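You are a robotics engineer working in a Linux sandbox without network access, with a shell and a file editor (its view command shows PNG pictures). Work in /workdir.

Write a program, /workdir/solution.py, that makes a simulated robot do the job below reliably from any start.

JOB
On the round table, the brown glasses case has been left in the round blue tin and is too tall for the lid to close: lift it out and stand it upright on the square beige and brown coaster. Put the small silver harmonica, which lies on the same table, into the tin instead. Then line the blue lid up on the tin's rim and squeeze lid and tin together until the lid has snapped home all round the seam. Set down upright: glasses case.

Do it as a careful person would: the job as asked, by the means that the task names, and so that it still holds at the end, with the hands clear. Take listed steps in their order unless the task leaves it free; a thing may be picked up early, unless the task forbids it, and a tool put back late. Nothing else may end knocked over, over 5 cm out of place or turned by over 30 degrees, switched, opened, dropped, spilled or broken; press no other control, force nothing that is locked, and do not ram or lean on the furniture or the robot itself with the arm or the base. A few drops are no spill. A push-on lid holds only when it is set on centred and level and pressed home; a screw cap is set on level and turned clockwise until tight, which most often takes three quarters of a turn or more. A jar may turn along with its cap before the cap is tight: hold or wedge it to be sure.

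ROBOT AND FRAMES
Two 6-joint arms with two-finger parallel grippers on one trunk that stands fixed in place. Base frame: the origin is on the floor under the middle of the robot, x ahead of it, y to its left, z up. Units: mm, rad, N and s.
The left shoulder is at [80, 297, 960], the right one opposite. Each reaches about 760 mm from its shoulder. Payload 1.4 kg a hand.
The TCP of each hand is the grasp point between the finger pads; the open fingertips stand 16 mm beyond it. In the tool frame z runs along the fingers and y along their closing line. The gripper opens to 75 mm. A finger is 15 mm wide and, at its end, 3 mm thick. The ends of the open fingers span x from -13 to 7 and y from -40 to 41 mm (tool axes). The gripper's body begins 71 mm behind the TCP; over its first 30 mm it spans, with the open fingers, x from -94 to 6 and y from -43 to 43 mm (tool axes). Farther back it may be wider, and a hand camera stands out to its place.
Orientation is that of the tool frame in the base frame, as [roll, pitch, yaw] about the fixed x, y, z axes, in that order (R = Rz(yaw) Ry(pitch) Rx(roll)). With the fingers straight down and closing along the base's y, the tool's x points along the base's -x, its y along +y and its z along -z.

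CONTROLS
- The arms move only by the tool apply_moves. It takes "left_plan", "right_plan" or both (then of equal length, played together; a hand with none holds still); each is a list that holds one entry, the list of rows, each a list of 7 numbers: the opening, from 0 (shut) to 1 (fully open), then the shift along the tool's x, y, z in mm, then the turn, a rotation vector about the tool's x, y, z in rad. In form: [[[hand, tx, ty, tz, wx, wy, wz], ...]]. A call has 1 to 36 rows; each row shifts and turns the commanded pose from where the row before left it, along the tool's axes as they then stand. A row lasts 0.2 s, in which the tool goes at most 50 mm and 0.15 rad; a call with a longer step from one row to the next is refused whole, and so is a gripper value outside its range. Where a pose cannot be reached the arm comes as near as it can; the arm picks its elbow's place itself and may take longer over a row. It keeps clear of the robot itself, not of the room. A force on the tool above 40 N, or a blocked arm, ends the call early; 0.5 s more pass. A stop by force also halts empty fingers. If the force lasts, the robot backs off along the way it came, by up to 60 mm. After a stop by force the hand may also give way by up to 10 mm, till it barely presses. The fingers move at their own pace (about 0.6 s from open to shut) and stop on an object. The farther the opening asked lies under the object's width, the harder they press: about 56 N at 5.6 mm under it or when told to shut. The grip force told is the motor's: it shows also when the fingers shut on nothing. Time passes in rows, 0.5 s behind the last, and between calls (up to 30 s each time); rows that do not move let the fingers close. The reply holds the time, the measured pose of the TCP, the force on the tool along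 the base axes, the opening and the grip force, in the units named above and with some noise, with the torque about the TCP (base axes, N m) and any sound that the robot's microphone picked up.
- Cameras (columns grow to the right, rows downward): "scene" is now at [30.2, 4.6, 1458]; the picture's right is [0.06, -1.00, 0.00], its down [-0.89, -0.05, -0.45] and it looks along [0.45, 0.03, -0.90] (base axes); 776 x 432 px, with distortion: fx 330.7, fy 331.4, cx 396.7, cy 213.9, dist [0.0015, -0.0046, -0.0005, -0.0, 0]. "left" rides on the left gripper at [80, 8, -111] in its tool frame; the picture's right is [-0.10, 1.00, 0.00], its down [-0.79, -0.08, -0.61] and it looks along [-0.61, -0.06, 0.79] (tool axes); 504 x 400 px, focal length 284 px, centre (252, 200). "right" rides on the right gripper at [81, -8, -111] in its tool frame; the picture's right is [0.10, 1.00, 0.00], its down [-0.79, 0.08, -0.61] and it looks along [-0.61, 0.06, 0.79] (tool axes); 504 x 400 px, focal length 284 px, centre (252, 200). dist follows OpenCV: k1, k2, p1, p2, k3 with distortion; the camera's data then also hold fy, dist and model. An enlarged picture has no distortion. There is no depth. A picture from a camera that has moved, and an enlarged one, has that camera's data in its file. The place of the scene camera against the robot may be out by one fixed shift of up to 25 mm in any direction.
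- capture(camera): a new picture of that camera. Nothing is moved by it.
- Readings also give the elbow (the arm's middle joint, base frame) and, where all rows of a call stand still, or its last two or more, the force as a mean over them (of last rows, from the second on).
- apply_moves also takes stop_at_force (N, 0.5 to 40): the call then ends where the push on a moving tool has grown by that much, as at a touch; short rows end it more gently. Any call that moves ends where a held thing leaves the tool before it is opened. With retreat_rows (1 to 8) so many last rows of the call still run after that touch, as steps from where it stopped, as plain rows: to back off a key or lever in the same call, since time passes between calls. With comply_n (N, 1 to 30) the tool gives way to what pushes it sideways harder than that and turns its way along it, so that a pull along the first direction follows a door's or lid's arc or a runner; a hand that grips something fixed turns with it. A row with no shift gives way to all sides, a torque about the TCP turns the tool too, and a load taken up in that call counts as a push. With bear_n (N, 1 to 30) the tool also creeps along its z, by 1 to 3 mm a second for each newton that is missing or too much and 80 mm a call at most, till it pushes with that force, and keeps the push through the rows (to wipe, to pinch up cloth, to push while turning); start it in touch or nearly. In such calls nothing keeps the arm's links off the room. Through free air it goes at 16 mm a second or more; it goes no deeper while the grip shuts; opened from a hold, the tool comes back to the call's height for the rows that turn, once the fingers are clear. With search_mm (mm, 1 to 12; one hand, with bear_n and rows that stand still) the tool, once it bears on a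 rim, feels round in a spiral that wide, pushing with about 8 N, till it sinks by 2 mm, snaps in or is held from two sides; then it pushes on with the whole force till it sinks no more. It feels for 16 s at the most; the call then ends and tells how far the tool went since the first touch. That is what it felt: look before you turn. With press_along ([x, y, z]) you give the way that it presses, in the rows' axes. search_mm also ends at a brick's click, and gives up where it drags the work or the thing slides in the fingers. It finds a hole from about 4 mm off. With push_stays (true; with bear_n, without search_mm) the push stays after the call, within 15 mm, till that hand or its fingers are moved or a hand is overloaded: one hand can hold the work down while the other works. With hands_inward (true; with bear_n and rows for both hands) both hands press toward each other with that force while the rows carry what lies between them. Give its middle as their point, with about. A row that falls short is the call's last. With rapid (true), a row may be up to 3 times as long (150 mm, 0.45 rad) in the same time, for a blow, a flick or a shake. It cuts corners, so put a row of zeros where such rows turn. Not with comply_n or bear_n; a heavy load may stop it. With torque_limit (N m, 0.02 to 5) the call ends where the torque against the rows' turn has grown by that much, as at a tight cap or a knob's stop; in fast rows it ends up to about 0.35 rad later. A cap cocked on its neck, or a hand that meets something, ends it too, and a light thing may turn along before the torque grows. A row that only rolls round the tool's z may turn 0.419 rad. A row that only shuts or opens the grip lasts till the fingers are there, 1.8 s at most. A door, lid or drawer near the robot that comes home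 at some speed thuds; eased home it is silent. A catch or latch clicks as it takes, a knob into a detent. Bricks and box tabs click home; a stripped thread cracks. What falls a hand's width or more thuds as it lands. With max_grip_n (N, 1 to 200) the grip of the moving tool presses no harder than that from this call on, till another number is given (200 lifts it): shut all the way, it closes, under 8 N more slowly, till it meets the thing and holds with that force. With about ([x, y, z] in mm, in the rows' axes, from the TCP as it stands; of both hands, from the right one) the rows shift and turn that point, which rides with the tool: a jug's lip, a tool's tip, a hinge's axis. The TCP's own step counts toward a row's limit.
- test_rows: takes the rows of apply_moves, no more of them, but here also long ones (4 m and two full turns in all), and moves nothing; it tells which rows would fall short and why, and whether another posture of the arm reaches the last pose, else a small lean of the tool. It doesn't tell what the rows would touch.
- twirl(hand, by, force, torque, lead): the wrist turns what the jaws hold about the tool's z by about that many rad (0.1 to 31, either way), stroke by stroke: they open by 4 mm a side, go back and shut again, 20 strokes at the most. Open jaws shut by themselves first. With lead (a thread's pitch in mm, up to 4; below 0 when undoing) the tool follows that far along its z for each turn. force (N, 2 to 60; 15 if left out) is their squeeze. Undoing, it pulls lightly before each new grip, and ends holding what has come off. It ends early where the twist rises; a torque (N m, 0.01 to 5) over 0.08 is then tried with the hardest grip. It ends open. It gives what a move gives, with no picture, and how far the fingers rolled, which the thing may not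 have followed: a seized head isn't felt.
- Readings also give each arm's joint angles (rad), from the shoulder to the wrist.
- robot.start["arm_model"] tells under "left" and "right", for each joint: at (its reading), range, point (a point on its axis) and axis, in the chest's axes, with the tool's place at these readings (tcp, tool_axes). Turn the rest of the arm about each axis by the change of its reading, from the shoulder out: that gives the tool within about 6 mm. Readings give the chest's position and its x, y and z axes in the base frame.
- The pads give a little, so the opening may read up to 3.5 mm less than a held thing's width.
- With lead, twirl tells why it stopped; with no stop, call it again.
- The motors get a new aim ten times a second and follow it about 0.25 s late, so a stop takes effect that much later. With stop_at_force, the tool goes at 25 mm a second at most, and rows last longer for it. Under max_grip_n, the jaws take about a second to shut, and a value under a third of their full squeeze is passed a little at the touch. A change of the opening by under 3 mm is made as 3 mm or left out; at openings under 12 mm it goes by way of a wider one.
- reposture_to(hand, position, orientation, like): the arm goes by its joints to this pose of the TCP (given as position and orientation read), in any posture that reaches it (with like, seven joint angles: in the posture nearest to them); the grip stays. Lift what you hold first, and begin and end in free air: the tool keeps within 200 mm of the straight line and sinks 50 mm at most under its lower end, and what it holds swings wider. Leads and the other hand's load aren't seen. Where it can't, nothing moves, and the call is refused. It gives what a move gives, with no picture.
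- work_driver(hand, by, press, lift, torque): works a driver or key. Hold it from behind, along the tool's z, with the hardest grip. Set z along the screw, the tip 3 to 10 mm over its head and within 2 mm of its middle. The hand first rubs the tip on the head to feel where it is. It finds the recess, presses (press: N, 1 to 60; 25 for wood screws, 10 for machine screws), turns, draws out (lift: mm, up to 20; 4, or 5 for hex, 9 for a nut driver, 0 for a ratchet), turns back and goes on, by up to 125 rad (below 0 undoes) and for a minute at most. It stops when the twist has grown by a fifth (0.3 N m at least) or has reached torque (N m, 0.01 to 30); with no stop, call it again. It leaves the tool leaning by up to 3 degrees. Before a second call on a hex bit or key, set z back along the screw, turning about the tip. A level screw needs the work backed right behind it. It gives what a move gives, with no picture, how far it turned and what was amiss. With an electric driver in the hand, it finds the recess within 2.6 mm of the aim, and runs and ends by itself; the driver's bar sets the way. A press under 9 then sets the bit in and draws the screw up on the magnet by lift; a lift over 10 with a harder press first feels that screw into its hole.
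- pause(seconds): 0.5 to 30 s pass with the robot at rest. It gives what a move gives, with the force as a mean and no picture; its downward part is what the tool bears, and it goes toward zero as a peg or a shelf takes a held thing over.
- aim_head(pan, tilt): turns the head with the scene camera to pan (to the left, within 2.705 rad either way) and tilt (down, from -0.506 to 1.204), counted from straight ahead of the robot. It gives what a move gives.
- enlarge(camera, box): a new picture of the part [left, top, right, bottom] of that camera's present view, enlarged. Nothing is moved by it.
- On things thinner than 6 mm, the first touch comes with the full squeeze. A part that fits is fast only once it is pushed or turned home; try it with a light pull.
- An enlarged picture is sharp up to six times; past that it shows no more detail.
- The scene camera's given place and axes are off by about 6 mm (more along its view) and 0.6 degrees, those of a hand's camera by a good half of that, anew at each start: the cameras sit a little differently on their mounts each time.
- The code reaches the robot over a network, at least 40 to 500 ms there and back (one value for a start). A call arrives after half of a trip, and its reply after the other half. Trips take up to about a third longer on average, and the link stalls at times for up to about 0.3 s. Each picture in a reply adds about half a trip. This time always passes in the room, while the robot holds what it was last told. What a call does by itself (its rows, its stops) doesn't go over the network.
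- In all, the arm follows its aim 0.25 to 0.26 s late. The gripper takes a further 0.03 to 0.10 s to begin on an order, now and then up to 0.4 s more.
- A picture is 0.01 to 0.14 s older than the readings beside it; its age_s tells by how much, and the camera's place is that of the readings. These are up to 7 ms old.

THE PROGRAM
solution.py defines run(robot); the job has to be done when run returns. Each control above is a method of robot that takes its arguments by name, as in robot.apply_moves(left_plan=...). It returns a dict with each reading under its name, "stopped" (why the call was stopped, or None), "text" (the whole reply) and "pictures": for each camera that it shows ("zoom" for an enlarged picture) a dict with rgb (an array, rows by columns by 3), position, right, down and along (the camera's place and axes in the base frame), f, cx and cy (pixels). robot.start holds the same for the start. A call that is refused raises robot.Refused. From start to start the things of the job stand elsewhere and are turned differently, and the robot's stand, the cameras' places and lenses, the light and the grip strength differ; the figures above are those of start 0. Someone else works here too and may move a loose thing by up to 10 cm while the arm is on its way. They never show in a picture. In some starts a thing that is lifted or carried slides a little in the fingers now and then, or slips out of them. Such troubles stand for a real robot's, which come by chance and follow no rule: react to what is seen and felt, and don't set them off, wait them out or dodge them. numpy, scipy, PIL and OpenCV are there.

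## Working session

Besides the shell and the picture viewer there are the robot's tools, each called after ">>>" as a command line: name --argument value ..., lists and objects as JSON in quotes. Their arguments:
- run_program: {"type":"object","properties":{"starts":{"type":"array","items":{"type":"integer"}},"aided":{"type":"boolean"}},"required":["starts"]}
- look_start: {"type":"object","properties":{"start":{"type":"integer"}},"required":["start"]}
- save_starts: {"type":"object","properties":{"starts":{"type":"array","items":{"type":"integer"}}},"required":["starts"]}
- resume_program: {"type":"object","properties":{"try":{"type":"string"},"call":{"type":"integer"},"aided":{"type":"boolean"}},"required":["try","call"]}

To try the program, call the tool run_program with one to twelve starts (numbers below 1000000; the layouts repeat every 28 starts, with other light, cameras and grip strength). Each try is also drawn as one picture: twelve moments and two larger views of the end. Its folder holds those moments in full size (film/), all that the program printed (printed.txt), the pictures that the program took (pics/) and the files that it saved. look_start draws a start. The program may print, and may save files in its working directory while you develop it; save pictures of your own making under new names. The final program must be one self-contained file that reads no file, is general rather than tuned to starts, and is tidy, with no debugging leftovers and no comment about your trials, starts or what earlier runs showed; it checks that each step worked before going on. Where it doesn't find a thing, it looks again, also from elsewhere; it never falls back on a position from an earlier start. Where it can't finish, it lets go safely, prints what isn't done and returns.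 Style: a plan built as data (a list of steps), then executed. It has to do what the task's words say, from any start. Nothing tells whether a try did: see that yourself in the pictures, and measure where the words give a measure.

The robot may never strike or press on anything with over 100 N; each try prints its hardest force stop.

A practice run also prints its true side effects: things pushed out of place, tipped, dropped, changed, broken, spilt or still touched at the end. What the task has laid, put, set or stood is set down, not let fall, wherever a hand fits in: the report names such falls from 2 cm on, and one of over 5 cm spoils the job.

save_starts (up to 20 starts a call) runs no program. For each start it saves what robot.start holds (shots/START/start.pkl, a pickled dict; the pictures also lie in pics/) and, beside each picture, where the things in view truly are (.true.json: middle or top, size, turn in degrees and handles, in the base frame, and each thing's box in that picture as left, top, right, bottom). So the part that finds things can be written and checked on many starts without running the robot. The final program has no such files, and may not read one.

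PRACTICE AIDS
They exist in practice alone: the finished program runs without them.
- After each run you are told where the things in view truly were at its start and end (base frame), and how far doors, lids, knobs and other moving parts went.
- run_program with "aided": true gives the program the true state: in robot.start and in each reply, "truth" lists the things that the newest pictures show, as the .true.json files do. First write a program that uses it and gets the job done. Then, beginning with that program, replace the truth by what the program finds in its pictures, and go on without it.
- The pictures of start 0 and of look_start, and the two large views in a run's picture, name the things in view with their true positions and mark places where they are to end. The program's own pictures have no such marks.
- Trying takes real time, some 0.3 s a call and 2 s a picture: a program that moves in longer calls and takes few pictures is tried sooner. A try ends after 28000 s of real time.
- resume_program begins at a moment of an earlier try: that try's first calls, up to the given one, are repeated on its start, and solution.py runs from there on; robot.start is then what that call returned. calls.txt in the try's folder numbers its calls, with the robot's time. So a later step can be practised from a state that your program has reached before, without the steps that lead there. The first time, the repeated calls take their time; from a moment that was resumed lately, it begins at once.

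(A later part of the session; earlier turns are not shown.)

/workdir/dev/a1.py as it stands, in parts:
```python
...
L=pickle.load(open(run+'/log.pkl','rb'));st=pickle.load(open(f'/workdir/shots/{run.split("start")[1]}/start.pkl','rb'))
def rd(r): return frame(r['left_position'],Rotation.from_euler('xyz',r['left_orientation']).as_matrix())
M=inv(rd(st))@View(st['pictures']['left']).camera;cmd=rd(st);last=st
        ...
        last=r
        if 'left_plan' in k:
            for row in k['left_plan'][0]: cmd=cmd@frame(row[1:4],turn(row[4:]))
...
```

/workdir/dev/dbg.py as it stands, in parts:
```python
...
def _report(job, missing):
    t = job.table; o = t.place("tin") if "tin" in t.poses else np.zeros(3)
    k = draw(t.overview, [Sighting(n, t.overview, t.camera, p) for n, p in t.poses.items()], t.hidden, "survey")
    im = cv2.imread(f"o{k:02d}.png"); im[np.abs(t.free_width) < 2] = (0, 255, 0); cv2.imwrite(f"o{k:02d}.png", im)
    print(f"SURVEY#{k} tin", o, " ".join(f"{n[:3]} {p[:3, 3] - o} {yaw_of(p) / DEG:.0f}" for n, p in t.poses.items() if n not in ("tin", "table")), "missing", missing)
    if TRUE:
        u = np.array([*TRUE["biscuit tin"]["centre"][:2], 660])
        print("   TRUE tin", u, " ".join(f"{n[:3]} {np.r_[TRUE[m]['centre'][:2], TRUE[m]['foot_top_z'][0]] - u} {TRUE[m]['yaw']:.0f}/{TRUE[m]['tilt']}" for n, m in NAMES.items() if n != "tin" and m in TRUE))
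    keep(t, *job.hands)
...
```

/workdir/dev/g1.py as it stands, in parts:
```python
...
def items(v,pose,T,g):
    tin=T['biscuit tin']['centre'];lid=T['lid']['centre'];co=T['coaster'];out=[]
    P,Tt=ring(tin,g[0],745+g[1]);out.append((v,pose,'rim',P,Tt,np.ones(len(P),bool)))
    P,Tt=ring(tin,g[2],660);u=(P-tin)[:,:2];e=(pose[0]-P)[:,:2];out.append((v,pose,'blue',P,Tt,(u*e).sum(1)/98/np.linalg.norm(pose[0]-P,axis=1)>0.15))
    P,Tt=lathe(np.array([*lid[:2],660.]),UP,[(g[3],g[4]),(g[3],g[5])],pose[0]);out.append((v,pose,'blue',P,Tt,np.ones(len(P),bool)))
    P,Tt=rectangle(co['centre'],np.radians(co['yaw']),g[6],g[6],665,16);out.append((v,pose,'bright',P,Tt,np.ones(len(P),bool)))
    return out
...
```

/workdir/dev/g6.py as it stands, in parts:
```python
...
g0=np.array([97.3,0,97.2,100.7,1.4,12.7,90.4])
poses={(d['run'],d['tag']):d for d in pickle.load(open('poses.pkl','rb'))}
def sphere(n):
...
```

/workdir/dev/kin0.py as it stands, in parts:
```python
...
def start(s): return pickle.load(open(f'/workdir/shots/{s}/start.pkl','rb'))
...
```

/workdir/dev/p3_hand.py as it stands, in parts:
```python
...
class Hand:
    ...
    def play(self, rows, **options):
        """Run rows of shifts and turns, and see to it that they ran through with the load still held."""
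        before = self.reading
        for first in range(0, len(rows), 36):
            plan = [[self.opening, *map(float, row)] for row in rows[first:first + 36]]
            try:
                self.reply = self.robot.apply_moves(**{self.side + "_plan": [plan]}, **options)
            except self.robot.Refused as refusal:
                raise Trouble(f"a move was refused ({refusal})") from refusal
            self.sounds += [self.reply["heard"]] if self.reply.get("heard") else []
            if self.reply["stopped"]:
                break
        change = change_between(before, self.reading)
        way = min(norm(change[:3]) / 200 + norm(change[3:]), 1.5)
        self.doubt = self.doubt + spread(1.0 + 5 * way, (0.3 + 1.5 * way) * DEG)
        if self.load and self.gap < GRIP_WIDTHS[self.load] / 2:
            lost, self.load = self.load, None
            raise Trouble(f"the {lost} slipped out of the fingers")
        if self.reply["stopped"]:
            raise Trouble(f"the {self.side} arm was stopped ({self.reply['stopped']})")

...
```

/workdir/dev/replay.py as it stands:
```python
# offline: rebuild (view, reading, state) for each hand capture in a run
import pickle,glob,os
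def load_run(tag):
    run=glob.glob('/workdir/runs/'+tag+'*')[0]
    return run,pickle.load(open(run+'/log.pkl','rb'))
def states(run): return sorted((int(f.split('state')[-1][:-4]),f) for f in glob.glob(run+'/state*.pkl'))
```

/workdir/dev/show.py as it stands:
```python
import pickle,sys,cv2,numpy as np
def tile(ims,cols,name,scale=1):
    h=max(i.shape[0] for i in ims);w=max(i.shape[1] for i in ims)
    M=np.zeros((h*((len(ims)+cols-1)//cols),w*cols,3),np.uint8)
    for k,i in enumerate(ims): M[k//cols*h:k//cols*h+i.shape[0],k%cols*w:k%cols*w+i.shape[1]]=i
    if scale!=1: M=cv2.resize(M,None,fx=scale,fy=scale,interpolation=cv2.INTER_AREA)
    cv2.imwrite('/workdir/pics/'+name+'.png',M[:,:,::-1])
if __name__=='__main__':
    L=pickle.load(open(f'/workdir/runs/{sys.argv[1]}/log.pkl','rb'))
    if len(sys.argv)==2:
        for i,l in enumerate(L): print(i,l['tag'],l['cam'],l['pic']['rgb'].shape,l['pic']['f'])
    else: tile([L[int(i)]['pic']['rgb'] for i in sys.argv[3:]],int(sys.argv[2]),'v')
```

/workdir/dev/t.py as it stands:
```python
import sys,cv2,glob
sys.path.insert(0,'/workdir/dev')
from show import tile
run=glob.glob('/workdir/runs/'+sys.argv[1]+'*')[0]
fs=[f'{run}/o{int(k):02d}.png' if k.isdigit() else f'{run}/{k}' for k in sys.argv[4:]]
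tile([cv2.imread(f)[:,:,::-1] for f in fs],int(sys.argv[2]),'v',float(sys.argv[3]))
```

```bash
cd /workdir/dev && sed -n '1,/SURVEY#104/p' ../runs/011_start0/printed.txt | cut -c1-190 | grep -v "TRUE tin" | sed 's/ sd \[[^]]*\]//' | head -150
```

```text
SURVEY#1 tin [484.2 233.8 670.5] lid [ -38.  -210.2    0. ] 0 coa [ 136.  -108.5    0. ] 1 cas [1.5 1.1 4. ] 92 har [ 149.4 -275.4    0. ] 11 missing []
    calibrated True [-1.  -0.8  2.9 -0.2  0.   0.2]
 look#2 l [429.  172.5 925.7 -20.   -6.7   2.5] err [10.1 -1.1  9.4  1.6 -3.  -0.1] tab42/54 tin57/64 cas44/48 har16/16 coa31/31 lid61/61
    calibrated True [-6.3  4.5  6.9 -0.  -0.  -0.1]
 look#3 r [377.4 -56.8 922.1  37.7 -11.8   0. ] err [ 15.6 -10.5  13.   -4.1   4.6  -1.1] tab36/38 tin27/29 cas1/1 coa40/40 lid60/60
Next: bring the harmonica within reach of the hand at the tin
PICK harmonica right cost 113 gap 58.0 [618.7 -44.5 689.6  11.1  40.    0. ] off [-15.1   0.   19.1] goal [ -0.  -58.   17.5] 0 strain [473.8   0.2]
 look#4 r [352.3 -65.7 912.3  39.   -9.7  -0.9] err [ 15.4 -12.7  12.4  -4.2   4.6  -0.8] tab34/34 tin28/30 cas11/11 coa36/40 lid62/62
 look#5 r [607.6 -30.5 717.1  13.5  38.9   2.3] err [ 7.4 -6.4 -4.  -2.5  5.8  0.6] coa26/26 tab19/26 lid7/7 har24/34
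 look#6 r [618.2 -43.4 718.7  10.8  40.1   0.6] err [ 7.4 -6.  -3.6 -2.5  5.7  0.6] coa19/19 tab19/26 lid2/2 har28/36
 look#7 r [620.9 -44.6 691.3  10.8  40.3   0.1] err [ 6.5 -6.  -3.8 -2.2  5.7  0.6] coa17/18 tab15/23 lid0/4 har25/36
    gripped gap 27.2 grip change [2.3 0.  0.1 0.  0.3 0. ]
 look#8 r [441.6 -43.7 756.2  -1.1  40.5  -1.8] err [ 12.9 -14.2  -2.2  -3.6   5.7  -0.7] coa40/40 tab23/30 tin11/12 lid24/24
 look#9 r [437.4 -34.8 754.8   0.   40.6  -0.1] err [ 15.  -15.2  -2.5  -3.6   5.7  -0.4] coa40/40 tab23/30 tin16/19 lid23/24
 look#10 r [430.8 -31.7 725.1   0.4  40.4   0.2] err [ 12.2 -14.6  -0.7  -3.9   5.8   0.1] coa29/37 tab21/28 tin13/19 lid22/26
SURVEY#11 tin [484.2 233.9 670.5] lid [ -38.  -210.3    0. ] 0 coa [ 136.  -108.5    0. ] 1 cas [1.5 1.  4. ] 91 har [ -31.6 -266.    17. ] 2 missing []
Next: stand the glasses case on the coaster
PICK case left cost 51 gap 74.0 [485.5 238.9 733.4 -88.5  30.    0. ] off [ 4.  -0.  58.9] goal [0. 0. 5.] 180 strain [391.9   1.5]
 look#12 l [418.8 176.4 916.6 -19.6  -8.9   0.4] err [ 9.3 -0.3  8.8  1.7 -3.1 -0.1] tab55/59 tin57/62 cas38/41 har23/23 coa29/29 lid60/60
 look#13 l [477.  238.9 812.8 -88.6  28.8  -1. ] err [ 2.4  2.7 11.7  2.2 -2.3 -0.3] tab24/31 tin43/44 cas34/35 har18/36 coa13/13 lid17/28
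 look#14 l [484.1 237.5 793.7 -89.2  30.4  -0.5] err [ 2.4  2.5 11.7  2.1 -2.1 -0.5] tab11/17 tin43/45 cas31/38 har23/36 coa8/8 lid9/20
 look#15 l [483.8 238.4 731.8 -88.2  30.4  -0.3] err [ 3.   1.7 12.2  1.8 -2.1 -0.6] tin27/33 cas26/37
    gripped gap 43.5 grip change [ 0.9  0.  -2.4  0.   0.4  0. ]
 look#16 l [621.2 125.8 865.7   0.5  32.4  -1.2] err [ 4.4  0.5 11.6  0.6 -3.   0.1] coa3/3 tab10/22
 look#17 l [615.6 117.  783.7   2.3  28.2   3.3] err [-1.7 -5.9 14.4  5.2  0.8  0.9] coa12/14 tab4/21 tin7/8
 look#18 l [615.6 125.9 778.5  -0.3  30.5  -0.7] err [-3.3 -6.  15.5  4.6  0.8  0.7] coa12/14 tab2/22 tin7/9
 look#19 l [616.7 128.6 749.4  -0.1  30.4  -0.5] err [-5.7 -3.1 16.9  4.1  0.9  0.5] coa11/20 tab7/17 tin9/11
SURVEY#20 tin [484.1 233.8 670.5] lid [ -37.9 -210.2    0. ] 0 coa [ 136.2 -108.5    0. ] 1 cas [ 153.4 -102.     5. ] -1 har [ -31.5 -266.    17. ] 2 missing []
Next: stand the glasses case on the coaster
PICK case left cost 135 gap 74.0 [633.5 131.9 734.4  -1.2  30.   -0. ] off [-4.   0.  58.9] goal [0. 0. 5.] 0 strain [503.5   0.2]
 look#21 l [431.3 181.6 909.1 -20.2  -4.4  -0. ] err [ 7.5  0.3  9.1  1.8 -3.4  0.2] tab38/52 tin55/64 cas38/48 har28/30 coa19/19 lid57/57
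 look#22 l [630.9 132.1 811.3  -1.4  29.8  -0.6] err [ 6.6  2.2 11.4  1.2 -3.7  0.2] coa5/8 tab21/31 cas35/36
 look#23 l [636.7 131.6 798.9  -1.1  29.8  -0.4] err [ 7.5  2.6 12.1  0.9 -3.2 -0.1] coa5/8 tab10/25 cas33/36
 look#24 l [631.3 131.  738.4   1.2  30.1   0. ] err [ 5.3  2.9 15.1  1.  -2.9  1.2] coa19/19 tab7/12 tin8/8 cas29/48
    gripped gap 43.5 grip change [ 0.3  0.   3.   0.  -0.   0. ]
 look#25 l [615.8 125.7 783.4   0.6  30.3   0.2] err [ 4.6  2.8 13.9  1.2 -2.9  1.2] coa15/15 tab8/21 tin8/8
 look#26 l [614.1 125.4 782.8   0.6  30.2   0.3] err [ 4.2  2.4 13.9  1.3 -2.9  1.2] coa15/15 tab7/21 tin8/8
 look#27 l [616.2 122.5 754.1   0.1  30.6  -0.4] err [ 3.9  1.2 15.4  1.4 -3.1  1.3] coa15/17 tab9/17 tin9/9
 look#28 l [613.  126.2 749.9   0.7  29.3   0.1] err [ 2.9  0.7 14.9  1.4 -2.9  1.1] coa25/26 tab8/16 tin11/11
SURVEY#29 tin [484.1 233.8 670.5] lid [ -37.9 -210.2    0. ] 0 coa [ 136.3 -108.7    0. ] 1 cas [ 149.4 -113.1    5. ] -2 har [ -31.5 -265.9   17. ] 2 missing []
Next: stand the glasses case on the coaster
PICK case left cost 100 gap 74.0 [629.5 120.8 734.4  -1.5  30.   -0. ] off [-4.   0.  58.9] goal [0. 0. 5.] 0 strain [496.1   0.3]
 look#30 l [421.  173.7 909.4 -21.   -8.7   0.9] err [ 7.6 -0.1  8.1  1.6 -3.5 -0.1] tab54/58 tin54/63 cas37/48 har21/21 coa19/19 lid59/59
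 look#31 l [626.2 122.  812.5  -1.2  29.3  -0.6] err [ 6.5  1.5 12.   1.3 -3.6  0.6] coa7/7 tab20/31 cas33/36
 look#32 l [632.6 119.1 798.6  -0.7  30.3  -0.1] err [ 6.9  2.  12.1  1.1 -3.3  0.5] coa6/7 tab9/25 cas34/36
 look#33 l [628.6 120.4 738.4   0.1  30.   -0. ] err [ 5.8  2.7 15.3  1.2 -3.1  1.4] coa16/18 tab8/13 tin6/6 cas27/48
    gripped gap 43.5 grip change [ 4.3  0.   2.   0.  -0.1  0. ]
 look#34 l [619.3 123.2 784.1   0.5  30.1  -0.1] err [ 4.7  2.5 14.   1.3 -3.   1.3] coa12/12 tab6/21 tin7/7
 look#35 l [617.2 124.3 784.    0.5  30.    0.1] err [ 4.2  1.3 14.   1.4 -3.2  1.3] coa13/13 tab8/21 tin8/8
 look#36 l [620.5 125.5 755.4   0.9  30.1  -0. ] err [ 3.8  0.4 15.1  1.4 -3.1  1.2] coa16/17 tab8/19 tin8/8
SURVEY#37 tin [484.1 233.8 670.5] lid [ -37.9 -210.2    0. ] 0 coa [ 136.3 -108.7    0. ] 1 cas [ 142.9 -108.7    5. ] -2 har [ -31.5 -266.    17. ] 2 missing []
Next: lay the harmonica in the tin
PICK harmonica left cost 26 gap 58.0 [440.5 -32.6 707.5   2.3  15.    0. ] off [-12.1   0.   20. ] goal [-18.   0.   4.] 0 strain [469.3   0.7]
 look#38 l [419.8 174.5 908.9 -21.3  -9.1   1. ] err [ 7.9 -0.2  8.2  1.7 -3.4 -0.1] tab49/56 tin50/62 cas35/48 har21/21 coa19/19 lid59/59
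 look#39 l [440.1 -35.3 755.9   2.6  15.1  -1.4] err [ 6.3 -0.3 10.6  0.8 -3.9  0.6] tab23/26 tin5/5 cas18/24 har35/36 coa16/17 lid32/33
 look#40 l [438.4 -32.1 738.1   2.5  14.4  -0.1] err [ 6.4 -0.2 10.6  0.7 -3.8  0.6] tab20/26 tin5/5 cas16/22 har32/36 coa14/15 lid30/32
 look#41 l [441.9 -34.2 710.5   2.1  15.5  -0.3] err [ 6.2 -0.2 11.7  0.5 -3.7  0.5] tab18/25 tin3/3 cas19/22 har34/36 coa13/14 lid23/27
    gripped gap 27.9 grip change [0.3 0.  0.8 0.  0.5 0. ]
 look#42 l [452.9 230.9 815.5   0.3  14.4   0.4] err [ 4.4  1.5 14.7  1.6 -2.2  0.6] tab17/19 tin43/44 cas10/11 coa4/8 lid18/18
 look#43 l [453.2 235.  739.2   0.   16.   -0.1] err [ 4.3  2.5 14.8  1.7 -2.8  0.8] tab11/14 tin50/50 lid7/7 cas4/5
 look#44 l [451.6 234.8 709.8   0.   14.9   0.1] err [ 4.6  2.7 14.6  1.6 -2.8  0.9] tab7/7 tin45/45 lid4/4
SURVEY#45 tin [484.1 233.8 670.5] lid [ -38.  -210.2    0. ] -0 coa [ 136.3 -108.7    0. ] 1 cas [ 142.7 -108.8    5. ] -2 har [-20.4  -1.6   4. ] 3 missing []
Next: line the lid up and press it home
PICK lid left cost 6 gap 50.0 [444.9  24.3 709.3 -30.   10.   -0. ] off [-1.2  0.7 38.8] goal [ 0.  0. 72.] 15 strain [453.9   0.1]
 look#46 l [418.1 172.  909.9 -21.   -8.9   1.1] err [ 7.3 -0.5  8.1  1.7 -3.5  0.1] tab51/58 tin52/62 cas34/48 har25/32 coa19/19 lid59/59
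 look#47 l [443.9  23.9 744.8 -29.   10.4  -0.7] err [ 5.4  0.  10.8  1.1 -3.8  1. ] tab15/16 tin6/6 cas23/25 coa19/19 lid39/39
 look#48 l [443.5  22.9 735.7 -29.4  10.1  -0.2] err [ 5.5 -0.  11.1  1.1 -3.7  1. ] tab14/16 tin6/6 cas22/23 coa18/18 lid40/41
 look#49 l [444.1  23.4 709.4 -30.    9.6  -0.2] err [ 5.8 -0.3 11.9  1.1 -3.6  1. ] tab13/15 tin6/6 cas11/15 coa16/16 lid39/40
    gripped gap 20.1 grip change [ 0.1  0.   0.1 -0.  -0.3 -0. ]
 look#50 l [477.8 229.6 837.8 -15.1  10.5   0.1] err [ 0.9  0.3 16.   1.5 -3.7  0.9] lid83/91
    LID off [ -3.7  -3.9 129.7] axis [-0.5 -1.7] TRUE (array([ -2.,  -4., 125.]), 2)
 look#52 l [482.6 236.4 810.7 -15.1  10.7  -1.4] err [ 1.   1.1 15.5  1.7 -3.9  1. ] lid78/92
    LID off [  1.    1.8 102.6] axis [-0.5 -0.4] TRUE (array([ 3.,  2., 99.]), 0)
 look#54 l [482.5 235.6 800.  -15.3  10.   -1.9] err [ 1.8  1.3 15.1  1.7 -3.8  0.9] lid79/94
    LID off [ 0.7  1.  92. ] axis [ 1.1 -0.2] TRUE (array([ 2.,  1., 89.]), 1)
 look#56 l [487.7 235.1 789.2 -15.5  11.8  -1.9] err [ 3.   2.3 14.8  1.9 -3.7  0.7] lid69/90
    LID off [ 3.4  0.1 81.2] axis [5.  0.8] TRUE (array([ 6.,  1., 79.]), 5)
 look#58 l [488.7 234.8 788.3 -15.5  13.2  -1.4] err [ 3.   2.2 14.8  2.1 -4.   0.6] lid74/91
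    LID off [ 4.4  0.4 80.7] axis [4.9 0.8] TRUE (array([ 6.,  1., 79.]), 6)
 look#60 l [488.7 234.6 787.9 -15.4  14.6  -1.2] err [ 3.7  2.3 15.   2.1 -4.   0.6] lid76/90
    LID off [ 4.6  0.4 80.5] axis [4.8 0.8] TRUE (array([ 6.,  1., 79.]), 6)
 look#62 l [488.7 234.7 787.5 -15.3  15.7  -1. ] err [ 4.   2.4 14.9  2.1 -4.   0.6] lid78/88
    LID off [ 4.7  0.3 80.2] axis [4.8 0.7] TRUE (array([ 6.,  1., 79.]), 6)
 look#64 l [480.3 236.7 832.  -15.4  20.7   0.2] err [ 2.3  3.  14.9  1.5 -4.1  0.3] lid79/92
    LID off [ -0.4   1.8 124.9] axis [0.2 0.6] TRUE (array([ 12.,   2., 123.]), 1)
 look#66 l [479.6 233.9 812.5 -15.   20.8   1.3] err [ 1.1  3.  17.1  1.8 -3.9  0.4] lid86/92
    LID off [ -0.7  -0.8 105.5] axis [-0.4 -0.6] TRUE (array([ 13.,   0., 102.]), 0)
 look#68 l [478.9 232.9 796.6 -14.8  20.5   0.2] err [ 0.7  0.6 16.7  1.4 -3.9  0.5] lid63/68
    LID off [-2.3 -1.9 89.4] axis [-0.1  0.6] TRUE (array([12., -1., 87.]), 1)
 look#70 l [481.3 235.9 799.6 -15.4  19.4   1.2] err [ 1.1  1.3 17.6  1.8 -3.5  0.4] lid85/92
    LID off [-0.4  1.7 92.4] axis [ 0.7 -0.8] TRUE (array([14.,  2., 89.]), 1)
 look#72 l [485.2 235.6 794.1 -15.4  20.5   0.8] err [ 2.   0.9 17.5  1.6 -3.5  0.4] lid85/92
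    LID off [ 3.7  1.  87. ] axis [ 0.1 -0.2] TRUE (array([17.,  2., 84.]), 1)
 look#74 l [485.7 235.4 793.7 -15.5  21.8   0.8] err [ 2.6  2.4 17.9  1.5 -3.4  0.4] lid85/92
    LID off [ 3.9  0.8 86.6] axis [ 1.1 -0. ] TRUE (array([17.,  1., 84.]), 2)
 look#76 l [485.8 235.3 793.6 -15.4  23.    0.9] err [ 2.9  2.6 18.1  1.5 -3.3  0.4] lid86/91
    LID off [ 4.3  0.7 86.5] axis [ 0.9 -0.1] TRUE (array([18.,  1., 84.]), 2)
 look#78 l [485.8 235.4 793.6 -15.3  24.3   1.1] err [ 3.1  2.8 18.2  1.4 -3.4  0.4] lid84/90
    LID off [ 4.6  0.7 86.6] axis [ 0.5 -0.2] TRUE (array([18.,  1., 84.]), 1)
 look#80 l [479.3 234.2 831.3 -15.4  25.5   1.3] err [ 0.2  1.6 18.6  1.3 -3.7  0.3] lid80/90
    LID off [ -0.8  -0.6 124.4] axis [ 0.2 -0.4] TRUE (array([ 16.,   0., 120.]), 1)
 look#82 l [478.7 234.6 811.1 -14.9  26.1   1.3] err [-0.7  1.  19.6  1.5 -3.8  0.3] lid86/92
    LID off [ -1.   -0.5 104.3] axis [-0.2 -0.5] TRUE (array([ 16.,   1., 100.]), 0)
 look#84 l [480.3 234.8 796.7 -14.9  26.    0.6] err [-0.1  1.2 18.   1.4 -3.8  0.3] lid86/92
    LID off [ 0.7 -0.4 89.8] axis [0.  0.4] TRUE (array([17.,  1., 87.]), 1)
 look#86 l [486.9 235.9 794.2 -14.6  27.3   1.3] err [ 1.   1.1 18.5  1.5 -3.9  0.3] lid85/87
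    LID off [ 7.5  1.2 87.5] axis [-0.7 -0.4] TRUE (array([23.,  2., 85.]), 0)
 look#88 l [487.2 235.6 793.9 -14.7  28.1   1.4] err [ 1.3  1.6 18.5  1.6 -3.8  0.3] lid82/86
    LID off [ 7.9  1.  87.2] axis [-0.6 -0.5] TRUE (array([24.,  2., 85.]), 0)
 look#90 l [487.6 235.6 793.6 -14.8  29.3   1.4] err [ 1.5  2.1 18.7  1.5 -3.9  0.3] lid83/86
    LID off [ 8.4  1.  86.9] axis [-0.6 -0.6] TRUE (array([24.,  1., 85.]), 0)
 look#92 l [487.5 235.8 793.6 -14.9  31.    1.4] err [ 1.8  3.1 19.3  1.5 -4.   0.3] lid83/86
    LID off [ 8.6  1.  86.9] axis [-0.7 -0.6] TRUE (array([23.,  1., 85.]), 0)
Trouble: the lid does not snap home
SURVEY#94 tin [466.3 235.3 670.5] lid [ -20.6 -211.8    0. ] -0 coa [ 154.1 -110.2    0. ] 1 cas [ 160.4 -110.5    5. ] -3 har [-2.6 -2.8  4. ] 0 missing []
Next: line the lid up and press it home
PICK lid left cost 5 gap 50.0 [445.2  24.  709.  -45.3   5.   -0. ] off [-0.5  0.5 38.5] goal [ 0.  0. 72.] 30 strain [472.5   0.2]
 look#95 l [418.  175.2 908.4 -21.   -9.8   1. ] err [ 7.  -0.1  7.7  1.7 -3.7 -0.1] tab39/51 tin58/63 cas40/48 har19/31 coa25/25 lid54/55
 look#96 l [444.1  24.8 745.  -44.    5.2  -0.6] err [ 5.8  0.6 10.3  1.1 -3.8  0.6] coa15/15 tab12/15 lid40/40 cas3/5
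 look#97 l [445.2  22.2 735.4 -45.1   5.4  -0.6] err [ 6.4  0.9 10.8  1.  -3.7  0.6] coa14/14 tab15/15 lid41/41
 look#98 l [444.4  22.6 709.4 -45.8   5.   -0.4] err [ 5.8  0.  10.5  0.9 -3.7  0.6] coa8/8 tab9/14 lid39/39
    gripped gap 20.1 grip change [ 1.5  0.  -0.2  0.   0.2 -0. ]
 look#99 l [462.  232.6 837.1 -15.2   5.2  -0.4] err [ 2.3  0.9 13.5  1.4 -3.3  0.5] lid80/91
    LID off [ -4.4  -2.7 128.4] axis [0.  0.1] TRUE (array([ -3.,  -2., 126.]), 0)
 look#101 l [467.4 236.  813.1 -14.9   5.4  -0.3] err [ 2.6  1.6 14.   1.2 -3.3  0.5] lid77/90
    LID off [  1.4   0.2 104.2] axis [-0.3 -0.2] TRUE (array([  2.,   1., 102.]), 0)
 look#103 l [466.5 236.5 801.7 -14.8   5.5  -0.2] err [ 2.9  1.7 13.8  1.5 -3.4  0.5] lid76/92
    LID off [ 0.7  0.8 92.9] axis [-0.1 -0.3] TRUE (array([ 1.,  1., 91.]), 0)
 look#105 l [465.7 235.5 783.4 -15.1   5.2  -0.4] err [ 2.7  1.  14.4  1.5 -3.3  0.5] lid62/68
    LID off [-0.6 -0.  74.5] axis [0.1 0.1] TRUE (array([ 0.,  0., 72.]), 0)
  c309 t478 l p [463.1 233.9 767.3] F [-6.6  0.4 12.3] gap 20.1 55.9  ['heard: snap']
  c310 t479 l p [461.2 231.8 765.9] F [-4.5  0.4  2.5] gap 32.3 0.1 stopped in row 1 (left hand): the force on the tool passed its limit at 40 N (the readings are from after the stop); the c
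Trouble: the left arm was stopped (stopped in row 1 (left hand): the force on the tool passed its limit at 40 N (the readings are from after the stop); the commanded pose is now the measured
  c311 t484 l p [ 251.3  419.8 1012.5] F [3.3 1.  0.2] gap 45.9 0.1  ['stops so far: 1, the hardest at 40 N']
SURVEY#107 tin [466.9 235.4 670.5] lid [-0.4  0.1 72. ] -0 coa [ 153.5 -110.3   -0. ] 1 cas [ 159.8 -110.5    5. ] -2 har [ 148.4 -143.8   -0. ] 1 missing []
Next: bring the harmonica within reach of the hand at the tin
Trouble: there is no way to move the harmonica
SURVEY#108 tin [466.9 235.3 670.5] lid [-0.4  0.1 72. ] -0 coa [ 153.5 -110.2   -0. ] 1 cas [ 159.9 -110.5    5. ] -2 har [ 148.4 -143.7   -0. ] 1 missing []
Next: bring the harmonica within reach of the hand at the tin
Trouble: there is no way to move the harmonica
SURVEY#109 tin [466.9 235.3 670.5] lid [-0.4  0.1 72. ] -0 coa [ 153.5 -110.2   -0. ] 1 cas [ 160.  -110.3    5. ] -2 har [ 148.4 -143.7   -0. ] 1 missing []
Next: bring the harmonica within reach of the hand at the tin
Trouble: there is no way to move the harmonica
SURVEY#110 tin [466.9 235.3 670.5] lid [-0.4  0.1 72. ] -0 coa [ 153.5 -110.2   -0. ] 1 cas [ 159.9 -110.4    5. ] -2 har [ 148.4 -143.7   -0. ] 1 missing []
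Next: bring the harmonica within reach of the hand at the tin
Trouble: there is no way to move the harmonica
SURVEY#111 tin [466.9 235.3 670.5] lid [-0.4  0.1 72. ] -0 coa [ 153.5 -110.2   -0. ] 1 cas [ 159.9 -110.3    5. ] -2 har [ 148.4 -143.7   -0. ] 1 missing []
Next: bring the harmonica within reach of the hand at the tin
Trouble: there is no way to move the harmonica
SURVEY#112 tin [466.9 235.3 670.5] lid [-0.4  0.2 72. ] -0 coa [ 153.5 -110.2   -0. ] 1 cas [ 159.9 -110.3    5. ] -2 har [ 148.4 -143.7   -0. ] 1 missing []
```

```bash
cd /workdir/dev && python3 - <<'E'
from replay import *
import numpy as np
run,L=load_run('011')
prev=None
for i,(n,kw,r,T) in enumerate(L[:175]):
    c=T.get('glasses case')
    if n=='apply_moves' and 'left_plan' in kw:
        s=f"{r['left_position']} o{np.degrees(r['left_orientation']).round(1)} F{r['left_contact_force']} gap {r['left_finger_gap']}"
        if r['left_position'][0]>590 and r['left_position'][2]<760: print(i,s,c['centre'],c['tilt'],len(kw['left_plan'][0]))
    elif c and (c['centre'],c['tilt'])!=prev and c['centre'][0]>590: print(i,'   ',n,c['centre'],c['tilt'],c['foot_top_z'])
    prev=c and (c['centre'],c['tilt'])
for i in (307,308,309): print(L[i][0],{k:v for k,v in L[i][1].items() if 'plan' not in k},L[i][2]['text'][:900].replace('\n',' | '),'\n')
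import pickle
P=pickle.load(open('poses.pkl','rb'));print(type(P),len(P),P[0].keys() if isinstance(P[0],dict) else [type(x) for x in P[0]])
E
```

```text
64 [611.7, 130.8, 742.9] o[-174.9   28.9 -177.5] F[4.8, -2.3, -3.0] gap 43.5 [615.0, 125.0, 736.0] 3 5
67 [623.5, 131.2, 747.2] o[-173.6   32.1 -177.6] F[-5.5, 1.5, 0.7] gap 43.5 [627.0, 126.0, 741.0] 6 6
68 [624.5, 132.0, 735.7] o[-174.4   31.6 -177.8] F[-4.4, 2.1, 0.6] gap 43.5 [628.0, 127.0, 730.0] 5 8
69 [622.4, 131.7, 732.5] o[-174.6   31.2 -177.9] F[-3.7, 1.1, 1.0] gap 43.5 [627.0, 128.0, 727.0] 5 5
71 [625.1, 129.4, 718.9] o[-175.5   31.5 -177.6] F[-7.8, 2.5, 3.5] gap 43.5 [630.0, 127.0, 713.0] 5 9
72 [626.7, 128.8, 715.0] o[-175.5   31.5 -177.5] F[-5.5, 2.1, 3.0] gap 69.7 [631.0, 126.0, 710.0] 0 2
89 [626.0, 128.1, 723.3] o[-179.    27.2 -179.5] F[1.4, -0.8, 1.0] gap 74.5 [631.0, 126.0, 710.0] 0 9
91 [625.4, 128.3, 722.0] o[-179.1   27.1 -179.4] F[-3.4, 1.8, 2.6] gap 43.5 [631.0, 126.0, 710.0] 0 2
92 [613.5, 132.0, 729.5] o[ 179.8   24.2 -179.8] F[-2.4, 1.3, -2.4] gap 43.5 [618.0, 130.0, 716.0] 3 5
93 [625.6, 128.3, 757.3] o[-179.1   26.9 -179.3] F[-0.5, 0.2, -1.5] gap 43.5 [631.0, 125.0, 744.0] 0 13
98 [616.8, 119.8, 755.0] o[-177.7   28.6  180. ] F[-1.9, 0.1, 1.8] gap 43.5 [623.0, 115.0, 743.0] 2 6
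99 [612.3, 121.3, 738.7] o[-178.    27.5  179.8] F[0.8, -0.5, 0.1] gap 43.5 [618.0, 117.0, 727.0] 1 9
101 [609.2, 123.8, 733.7] o[-178.7   26.3  179.9] F[-6.8, 2.1, 0.4] gap 43.5 [614.0, 119.0, 721.0] 1 4
102 [608.7, 125.3, 730.4] o[-178.7   26.5 -179.9] F[-3.2, 1.3, -0.3] gap 43.5 [614.0, 120.0, 718.0] 1 5
103 [608.5, 125.9, 732.3] o[-178.8   26.3 -179.9] F[-9.7, 3.1, 0.5] gap 43.5 [613.0, 121.0, 720.0] 1 6
104 [610.1, 125.5, 735.0] o[-178.6   26.4 -179.7] F[-2.7, 0.0, -2.1] gap 43.5 [615.0, 121.0, 722.0] 1 5
106 [617.3, 123.6, 731.6] o[-178.1   27.9 -179.5] F[-3.7, 2.2, 0.4] gap 43.5 [623.0, 118.0, 720.0] 1 8
107 [620.9, 122.6, 732.7] o[-177.7   28.9 -179.2] F[1.9, -1.1, 0.1] gap 70.4 [627.0, 115.0, 710.0] 0 2
122 [622.8, 117.7, 723.1] o[-178.6   27.   179.4] F[-2.0, 1.1, 0.5] gap 75.1 [627.0, 115.0, 710.0] 0 9
124 [624.3, 118.6, 723.0] o[-178.6   26.9  179.5] F[-1.5, -0.2, 1.5] gap 43.5 [628.0, 114.0, 710.0] 0 2
125 [613.5, 121.3, 730.8] o[-179.5   24.5  179. ] F[10.3, -2.4, -3.3] gap 43.5 [617.0, 119.0, 716.0] 3 5
126 [622.2, 118.4, 754.0] o[-178.6   26.3  179.6] F[-2.7, 0.9, -2.3] gap 43.5 [626.0, 115.0, 740.0] 1 12
131 [620.4, 122.4, 755.3] o[-178.    28.4 -179.5] F[-3.3, 1.7, 0.6] gap 43.5 [624.0, 117.0, 743.0] 1 6
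132 [616.7, 125.1, 740.3] o[-178.4   27.  -179.6] F[-1.2, 1.1, -0.5] gap 43.5 [621.0, 120.0, 727.0] 0 9
134 [616.6, 125.0, 722.7] o[-178.4   27.  -179.6] F[-0.2, 0.6, 1.7] gap 43.5 [621.0, 120.0, 710.0] 0 9
135 [616.7, 125.6, 722.0] o[-178.5   26.9  180. ] F[-5.3, 1.0, 1.6] gap 70.4 [621.0, 120.0, 710.0] 0 2
enlarge {'camera': 'scene', 'box': [307, 143, 407, 243]} 4.37 times; it has an f, cx and cy of its own 

apply_moves {'bear_n': 12} time_s: 478.4 | left_position: [463.1, 233.9, 767.3] | left_orientation: [-3.095, 0.038, 2.871] | left_contact_force: [-6.6, 0.4, 12.3] | left_mean force: [-6.01, 0.61, 11.19] | left_moment: [0.09, -0.18, -0.01] | left_finger_gap: 20.1 | left_grasp_force: 55.9 | left_joint angles: [0.154, 0.874, 0.0, 1.435, 0.799, 1.518, -0.117] | left_elbow: [280.0, 266.0, 1129.0] | right_position: [258.9, -210.5, 983.4] | right_orientation: [3.135, 0.009, 3.136] | right_contact_force: [-0.3, 0.8, -0.9] | right_mean force: [0.02, 0.05, 0.05] | right_moment: [0.01, 0.01, 0.0] | right_finger_gap: 54.1 | right_grasp_force: 0.0 | right_joint angles: [0.349, -0.059, 0.0, 1.869, 1.323, 1.567, 0.354] | right_elbow: [64.1, -299.0, 1224.1] | left joints allow a turn about the tool's z of: [1.92, -2.269] | chest position: [-0.4, -0.1, 959.9] | chest axes: [[1.0, 0.0, 0.0002], [0.0, 1.0, 0.0001], [-0.0002, -0.0001, 1.0]] | head pan, tilt: [0.251, 1.052] | hea 

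apply_moves {} time_s: 479.4 | left_position: [461.2, 231.8, 765.9] | left_orientation: [-3.089, 0.028, 2.873] | left_contact_force: [-4.5, 0.4, 2.5] | left_mean force: [-6.61, 0.86, 12.62] | left_moment: [-0.08, 0.05, 0.03] | left_finger_gap: 32.3 | left_grasp_force: 0.1 | left_joint angles: [0.159, 0.881, 0.0, 1.428, 0.81, 1.517, -0.112] | left_elbow: [280.9, 264.8, 1127.9] | right_position: [259.0, -210.7, 983.4] | right_orientation: [3.135, 0.009, 3.136] | right_contact_force: [-0.1, -0.1, -1.2] | right_mean force: [-0.22, -0.32, -0.01] | right_moment: [-0.02, 0.02, -0.01] | right_finger_gap: 54.1 | right_grasp_force: 0.1 | right_joint angles: [0.349, -0.059, 0.0, 1.869, 1.323, 1.567, 0.354] | right_elbow: [64.1, -299.0, 1224.1] | left joints allow a turn about the tool's z of: [1.92, -2.269] | chest position: [-0.2, -0.0, 959.9] | chest axes: [[1.0, 0.0, 0.0], [0.0, 1.0, 0.0], [0.0, 0.0, 1.0]] | head pan, tilt: [0.251, 1.052] | stops so far:  

<class 'list'> 135 dict_keys(['run', 'tag', 'hand', 'x', 'cov', 'n', 'r', 'C', 'R'])
```

```bash
cd /workdir/dev && python3 t.py 011 3 0.75 17 19 28 44 45 107
```

```text
(no output)
```

View /workdir/pics/v.png

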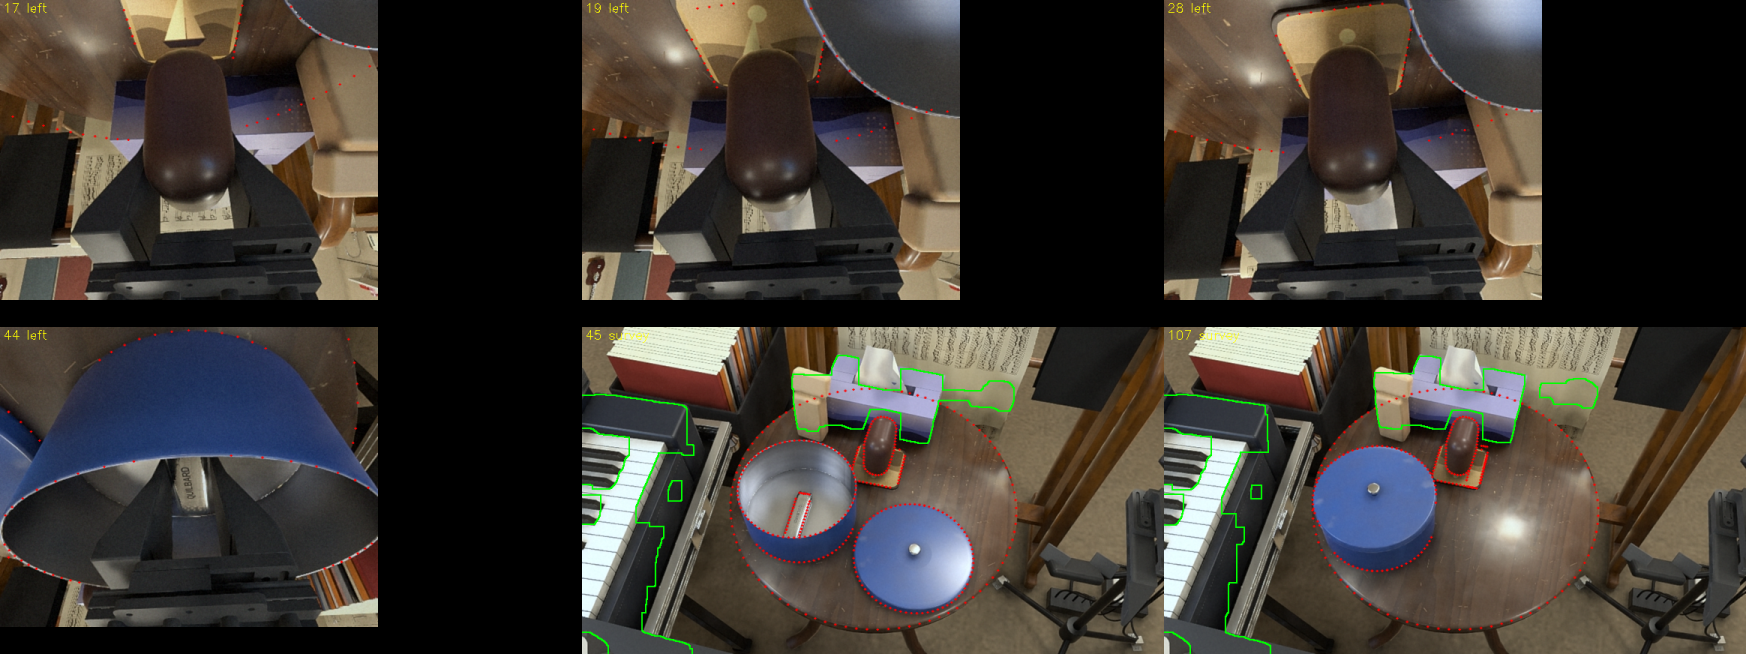

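```bash
cd /workdir/dev && cat a2.py; python3 - <<'E'
import pickle
s=pickle.load(open('/workdir/shots/0/start.pkl','rb'))
print(s['arm_model']['left'])
print([k for k in s.keys()])
E
```

```text
exec(open('p1_vision.py').read())
import pickle,sys,glob
from kin0 import Arm
np.set_printoptions(precision=1,suppress=True,linewidth=170)
im=np.full((520,1500,3),255,np.uint8);ax=(0,1)
run=glob.glob('/workdir/runs/'+sys.argv[1]+'*')[0]
L=pickle.load(open(run+'/log.pkl','rb'));st=pickle.load(open(f'/workdir/shots/{run.split("start")[1]}/start.pkl','rb'))
for a,h in zip(ax,('left','right')):
    A=Arm(st,h)
    def rd(r): return frame(r[h+'_position'],Rotation.from_euler('xyz',r[h+'_orientation']).as_matrix())
    cmd=rd(st);D=[];q=A.at.copy();qc0=q
    for i,(n,k,r,T) in enumerate(L,1):
        if n=='apply_moves' and h+'_plan' in k:
            qs=[qc0]
            for row in k[h+'_plan'][0]:
                cmd=cmd@frame(row[1:4],turn(row[4:]));qs.append(A.ik(cmd[:3,3],cmd[:3,:3],qs[-1],0)[0])
            p=rd(r);q=A.ik(p[:3,3],p[:3,:3],qs[-1],0)[0]
            D.append(np.degrees([qs[-1]-qs[max(0,len(qs)-2)],q-qs[-1]]));qc0=qs[-1]
    D=np.array(D)
    for j in range(6):
        c=(125+250*j,130+260*a);cv2.line(im,(c[0]-120,c[1]),(c[0]+120,c[1]),(0,0,0));cv2.line(im,(c[0],c[1]-120),(c[0],c[1]+120),(0,0,0));cv2.putText(im,f'{h} j{j}',(c[0]-115,c[1]-105),0,0.5,(0,0,0))
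        for t in (-1,1): cv2.line(im,(c[0]-120,c[1]+60*t),(c[0]+120,c[1]+60*t),(200,200,200));cv2.line(im,(c[0]+40*t,c[1]-120),(c[0]+40*t,c[1]+120),(200,200,200))
        for x,y in zip(D[:,0,j],D[:,1,j]):
            if np.abs(x)>1e-4: cv2.circle(im,(int(c[0]+40*np.clip(x,-3,3)),int(c[1]-60*np.clip(y,-2,2))),2,(200,0,0),-1)
cv2.imwrite('../pics/v.png',im)
{'at': [0.15202, 0.07295, 0.0, 1.92632, 1.14529, 1.5708, 0.15202], 'range': [[-2.58309, 3.01942], [-1.53589, 2.05949], [0.0, 0.0], [0.03491, 3.05433], [-1.53589, 1.53589], [0.03491, 3.10669], [-2.05949, 2.05949]], 'point': [[60.0, 300.0, -40.9], [79.8, 296.9, 0.0], [79.8, 296.9, 0.0], [98.8, 294.0, 263.3], [343.7, 256.5, 216.1], [382.5, 250.6, 141.9], [343.4, 256.6, 106.8]], 'axis': [[0.0, 0.0, -1.0], [0.1514, 0.9885, 0.0], [0.0, 0.0, 0.0], [0.1514, 0.9885, 0.0], [0.1514, 0.9885, 0.0], [0.9885, -0.1514, -0.0031], [0.003, -0.0005, 1.0]], 'slides': [False, False, False, False, False, False, False], 'tcp': [299.0, 256.7, -24.1], 'tool_axes': [[-1.0, 0.0, 0.003], [0.0, 1.0, 0.0005], [-0.003, 0.0005, -1.0]]}
['stopped', 'text', 'time_s', 'left_position', 'left_orientation', 'left_contact_force', 'left_moment', 'left_finger_gap', 'left_grasp_force', 'left_joint angles', 'left_elbow', 'right_position', 'right_orientation', 'right_contact_force', 'right_moment', 'right_finger_gap', 'right_grasp_force', 'right_joint angles', 'right_elbow', 'chest position', 'chest axes', 'head pan, tilt', 'pictures', 'arm_model']
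```

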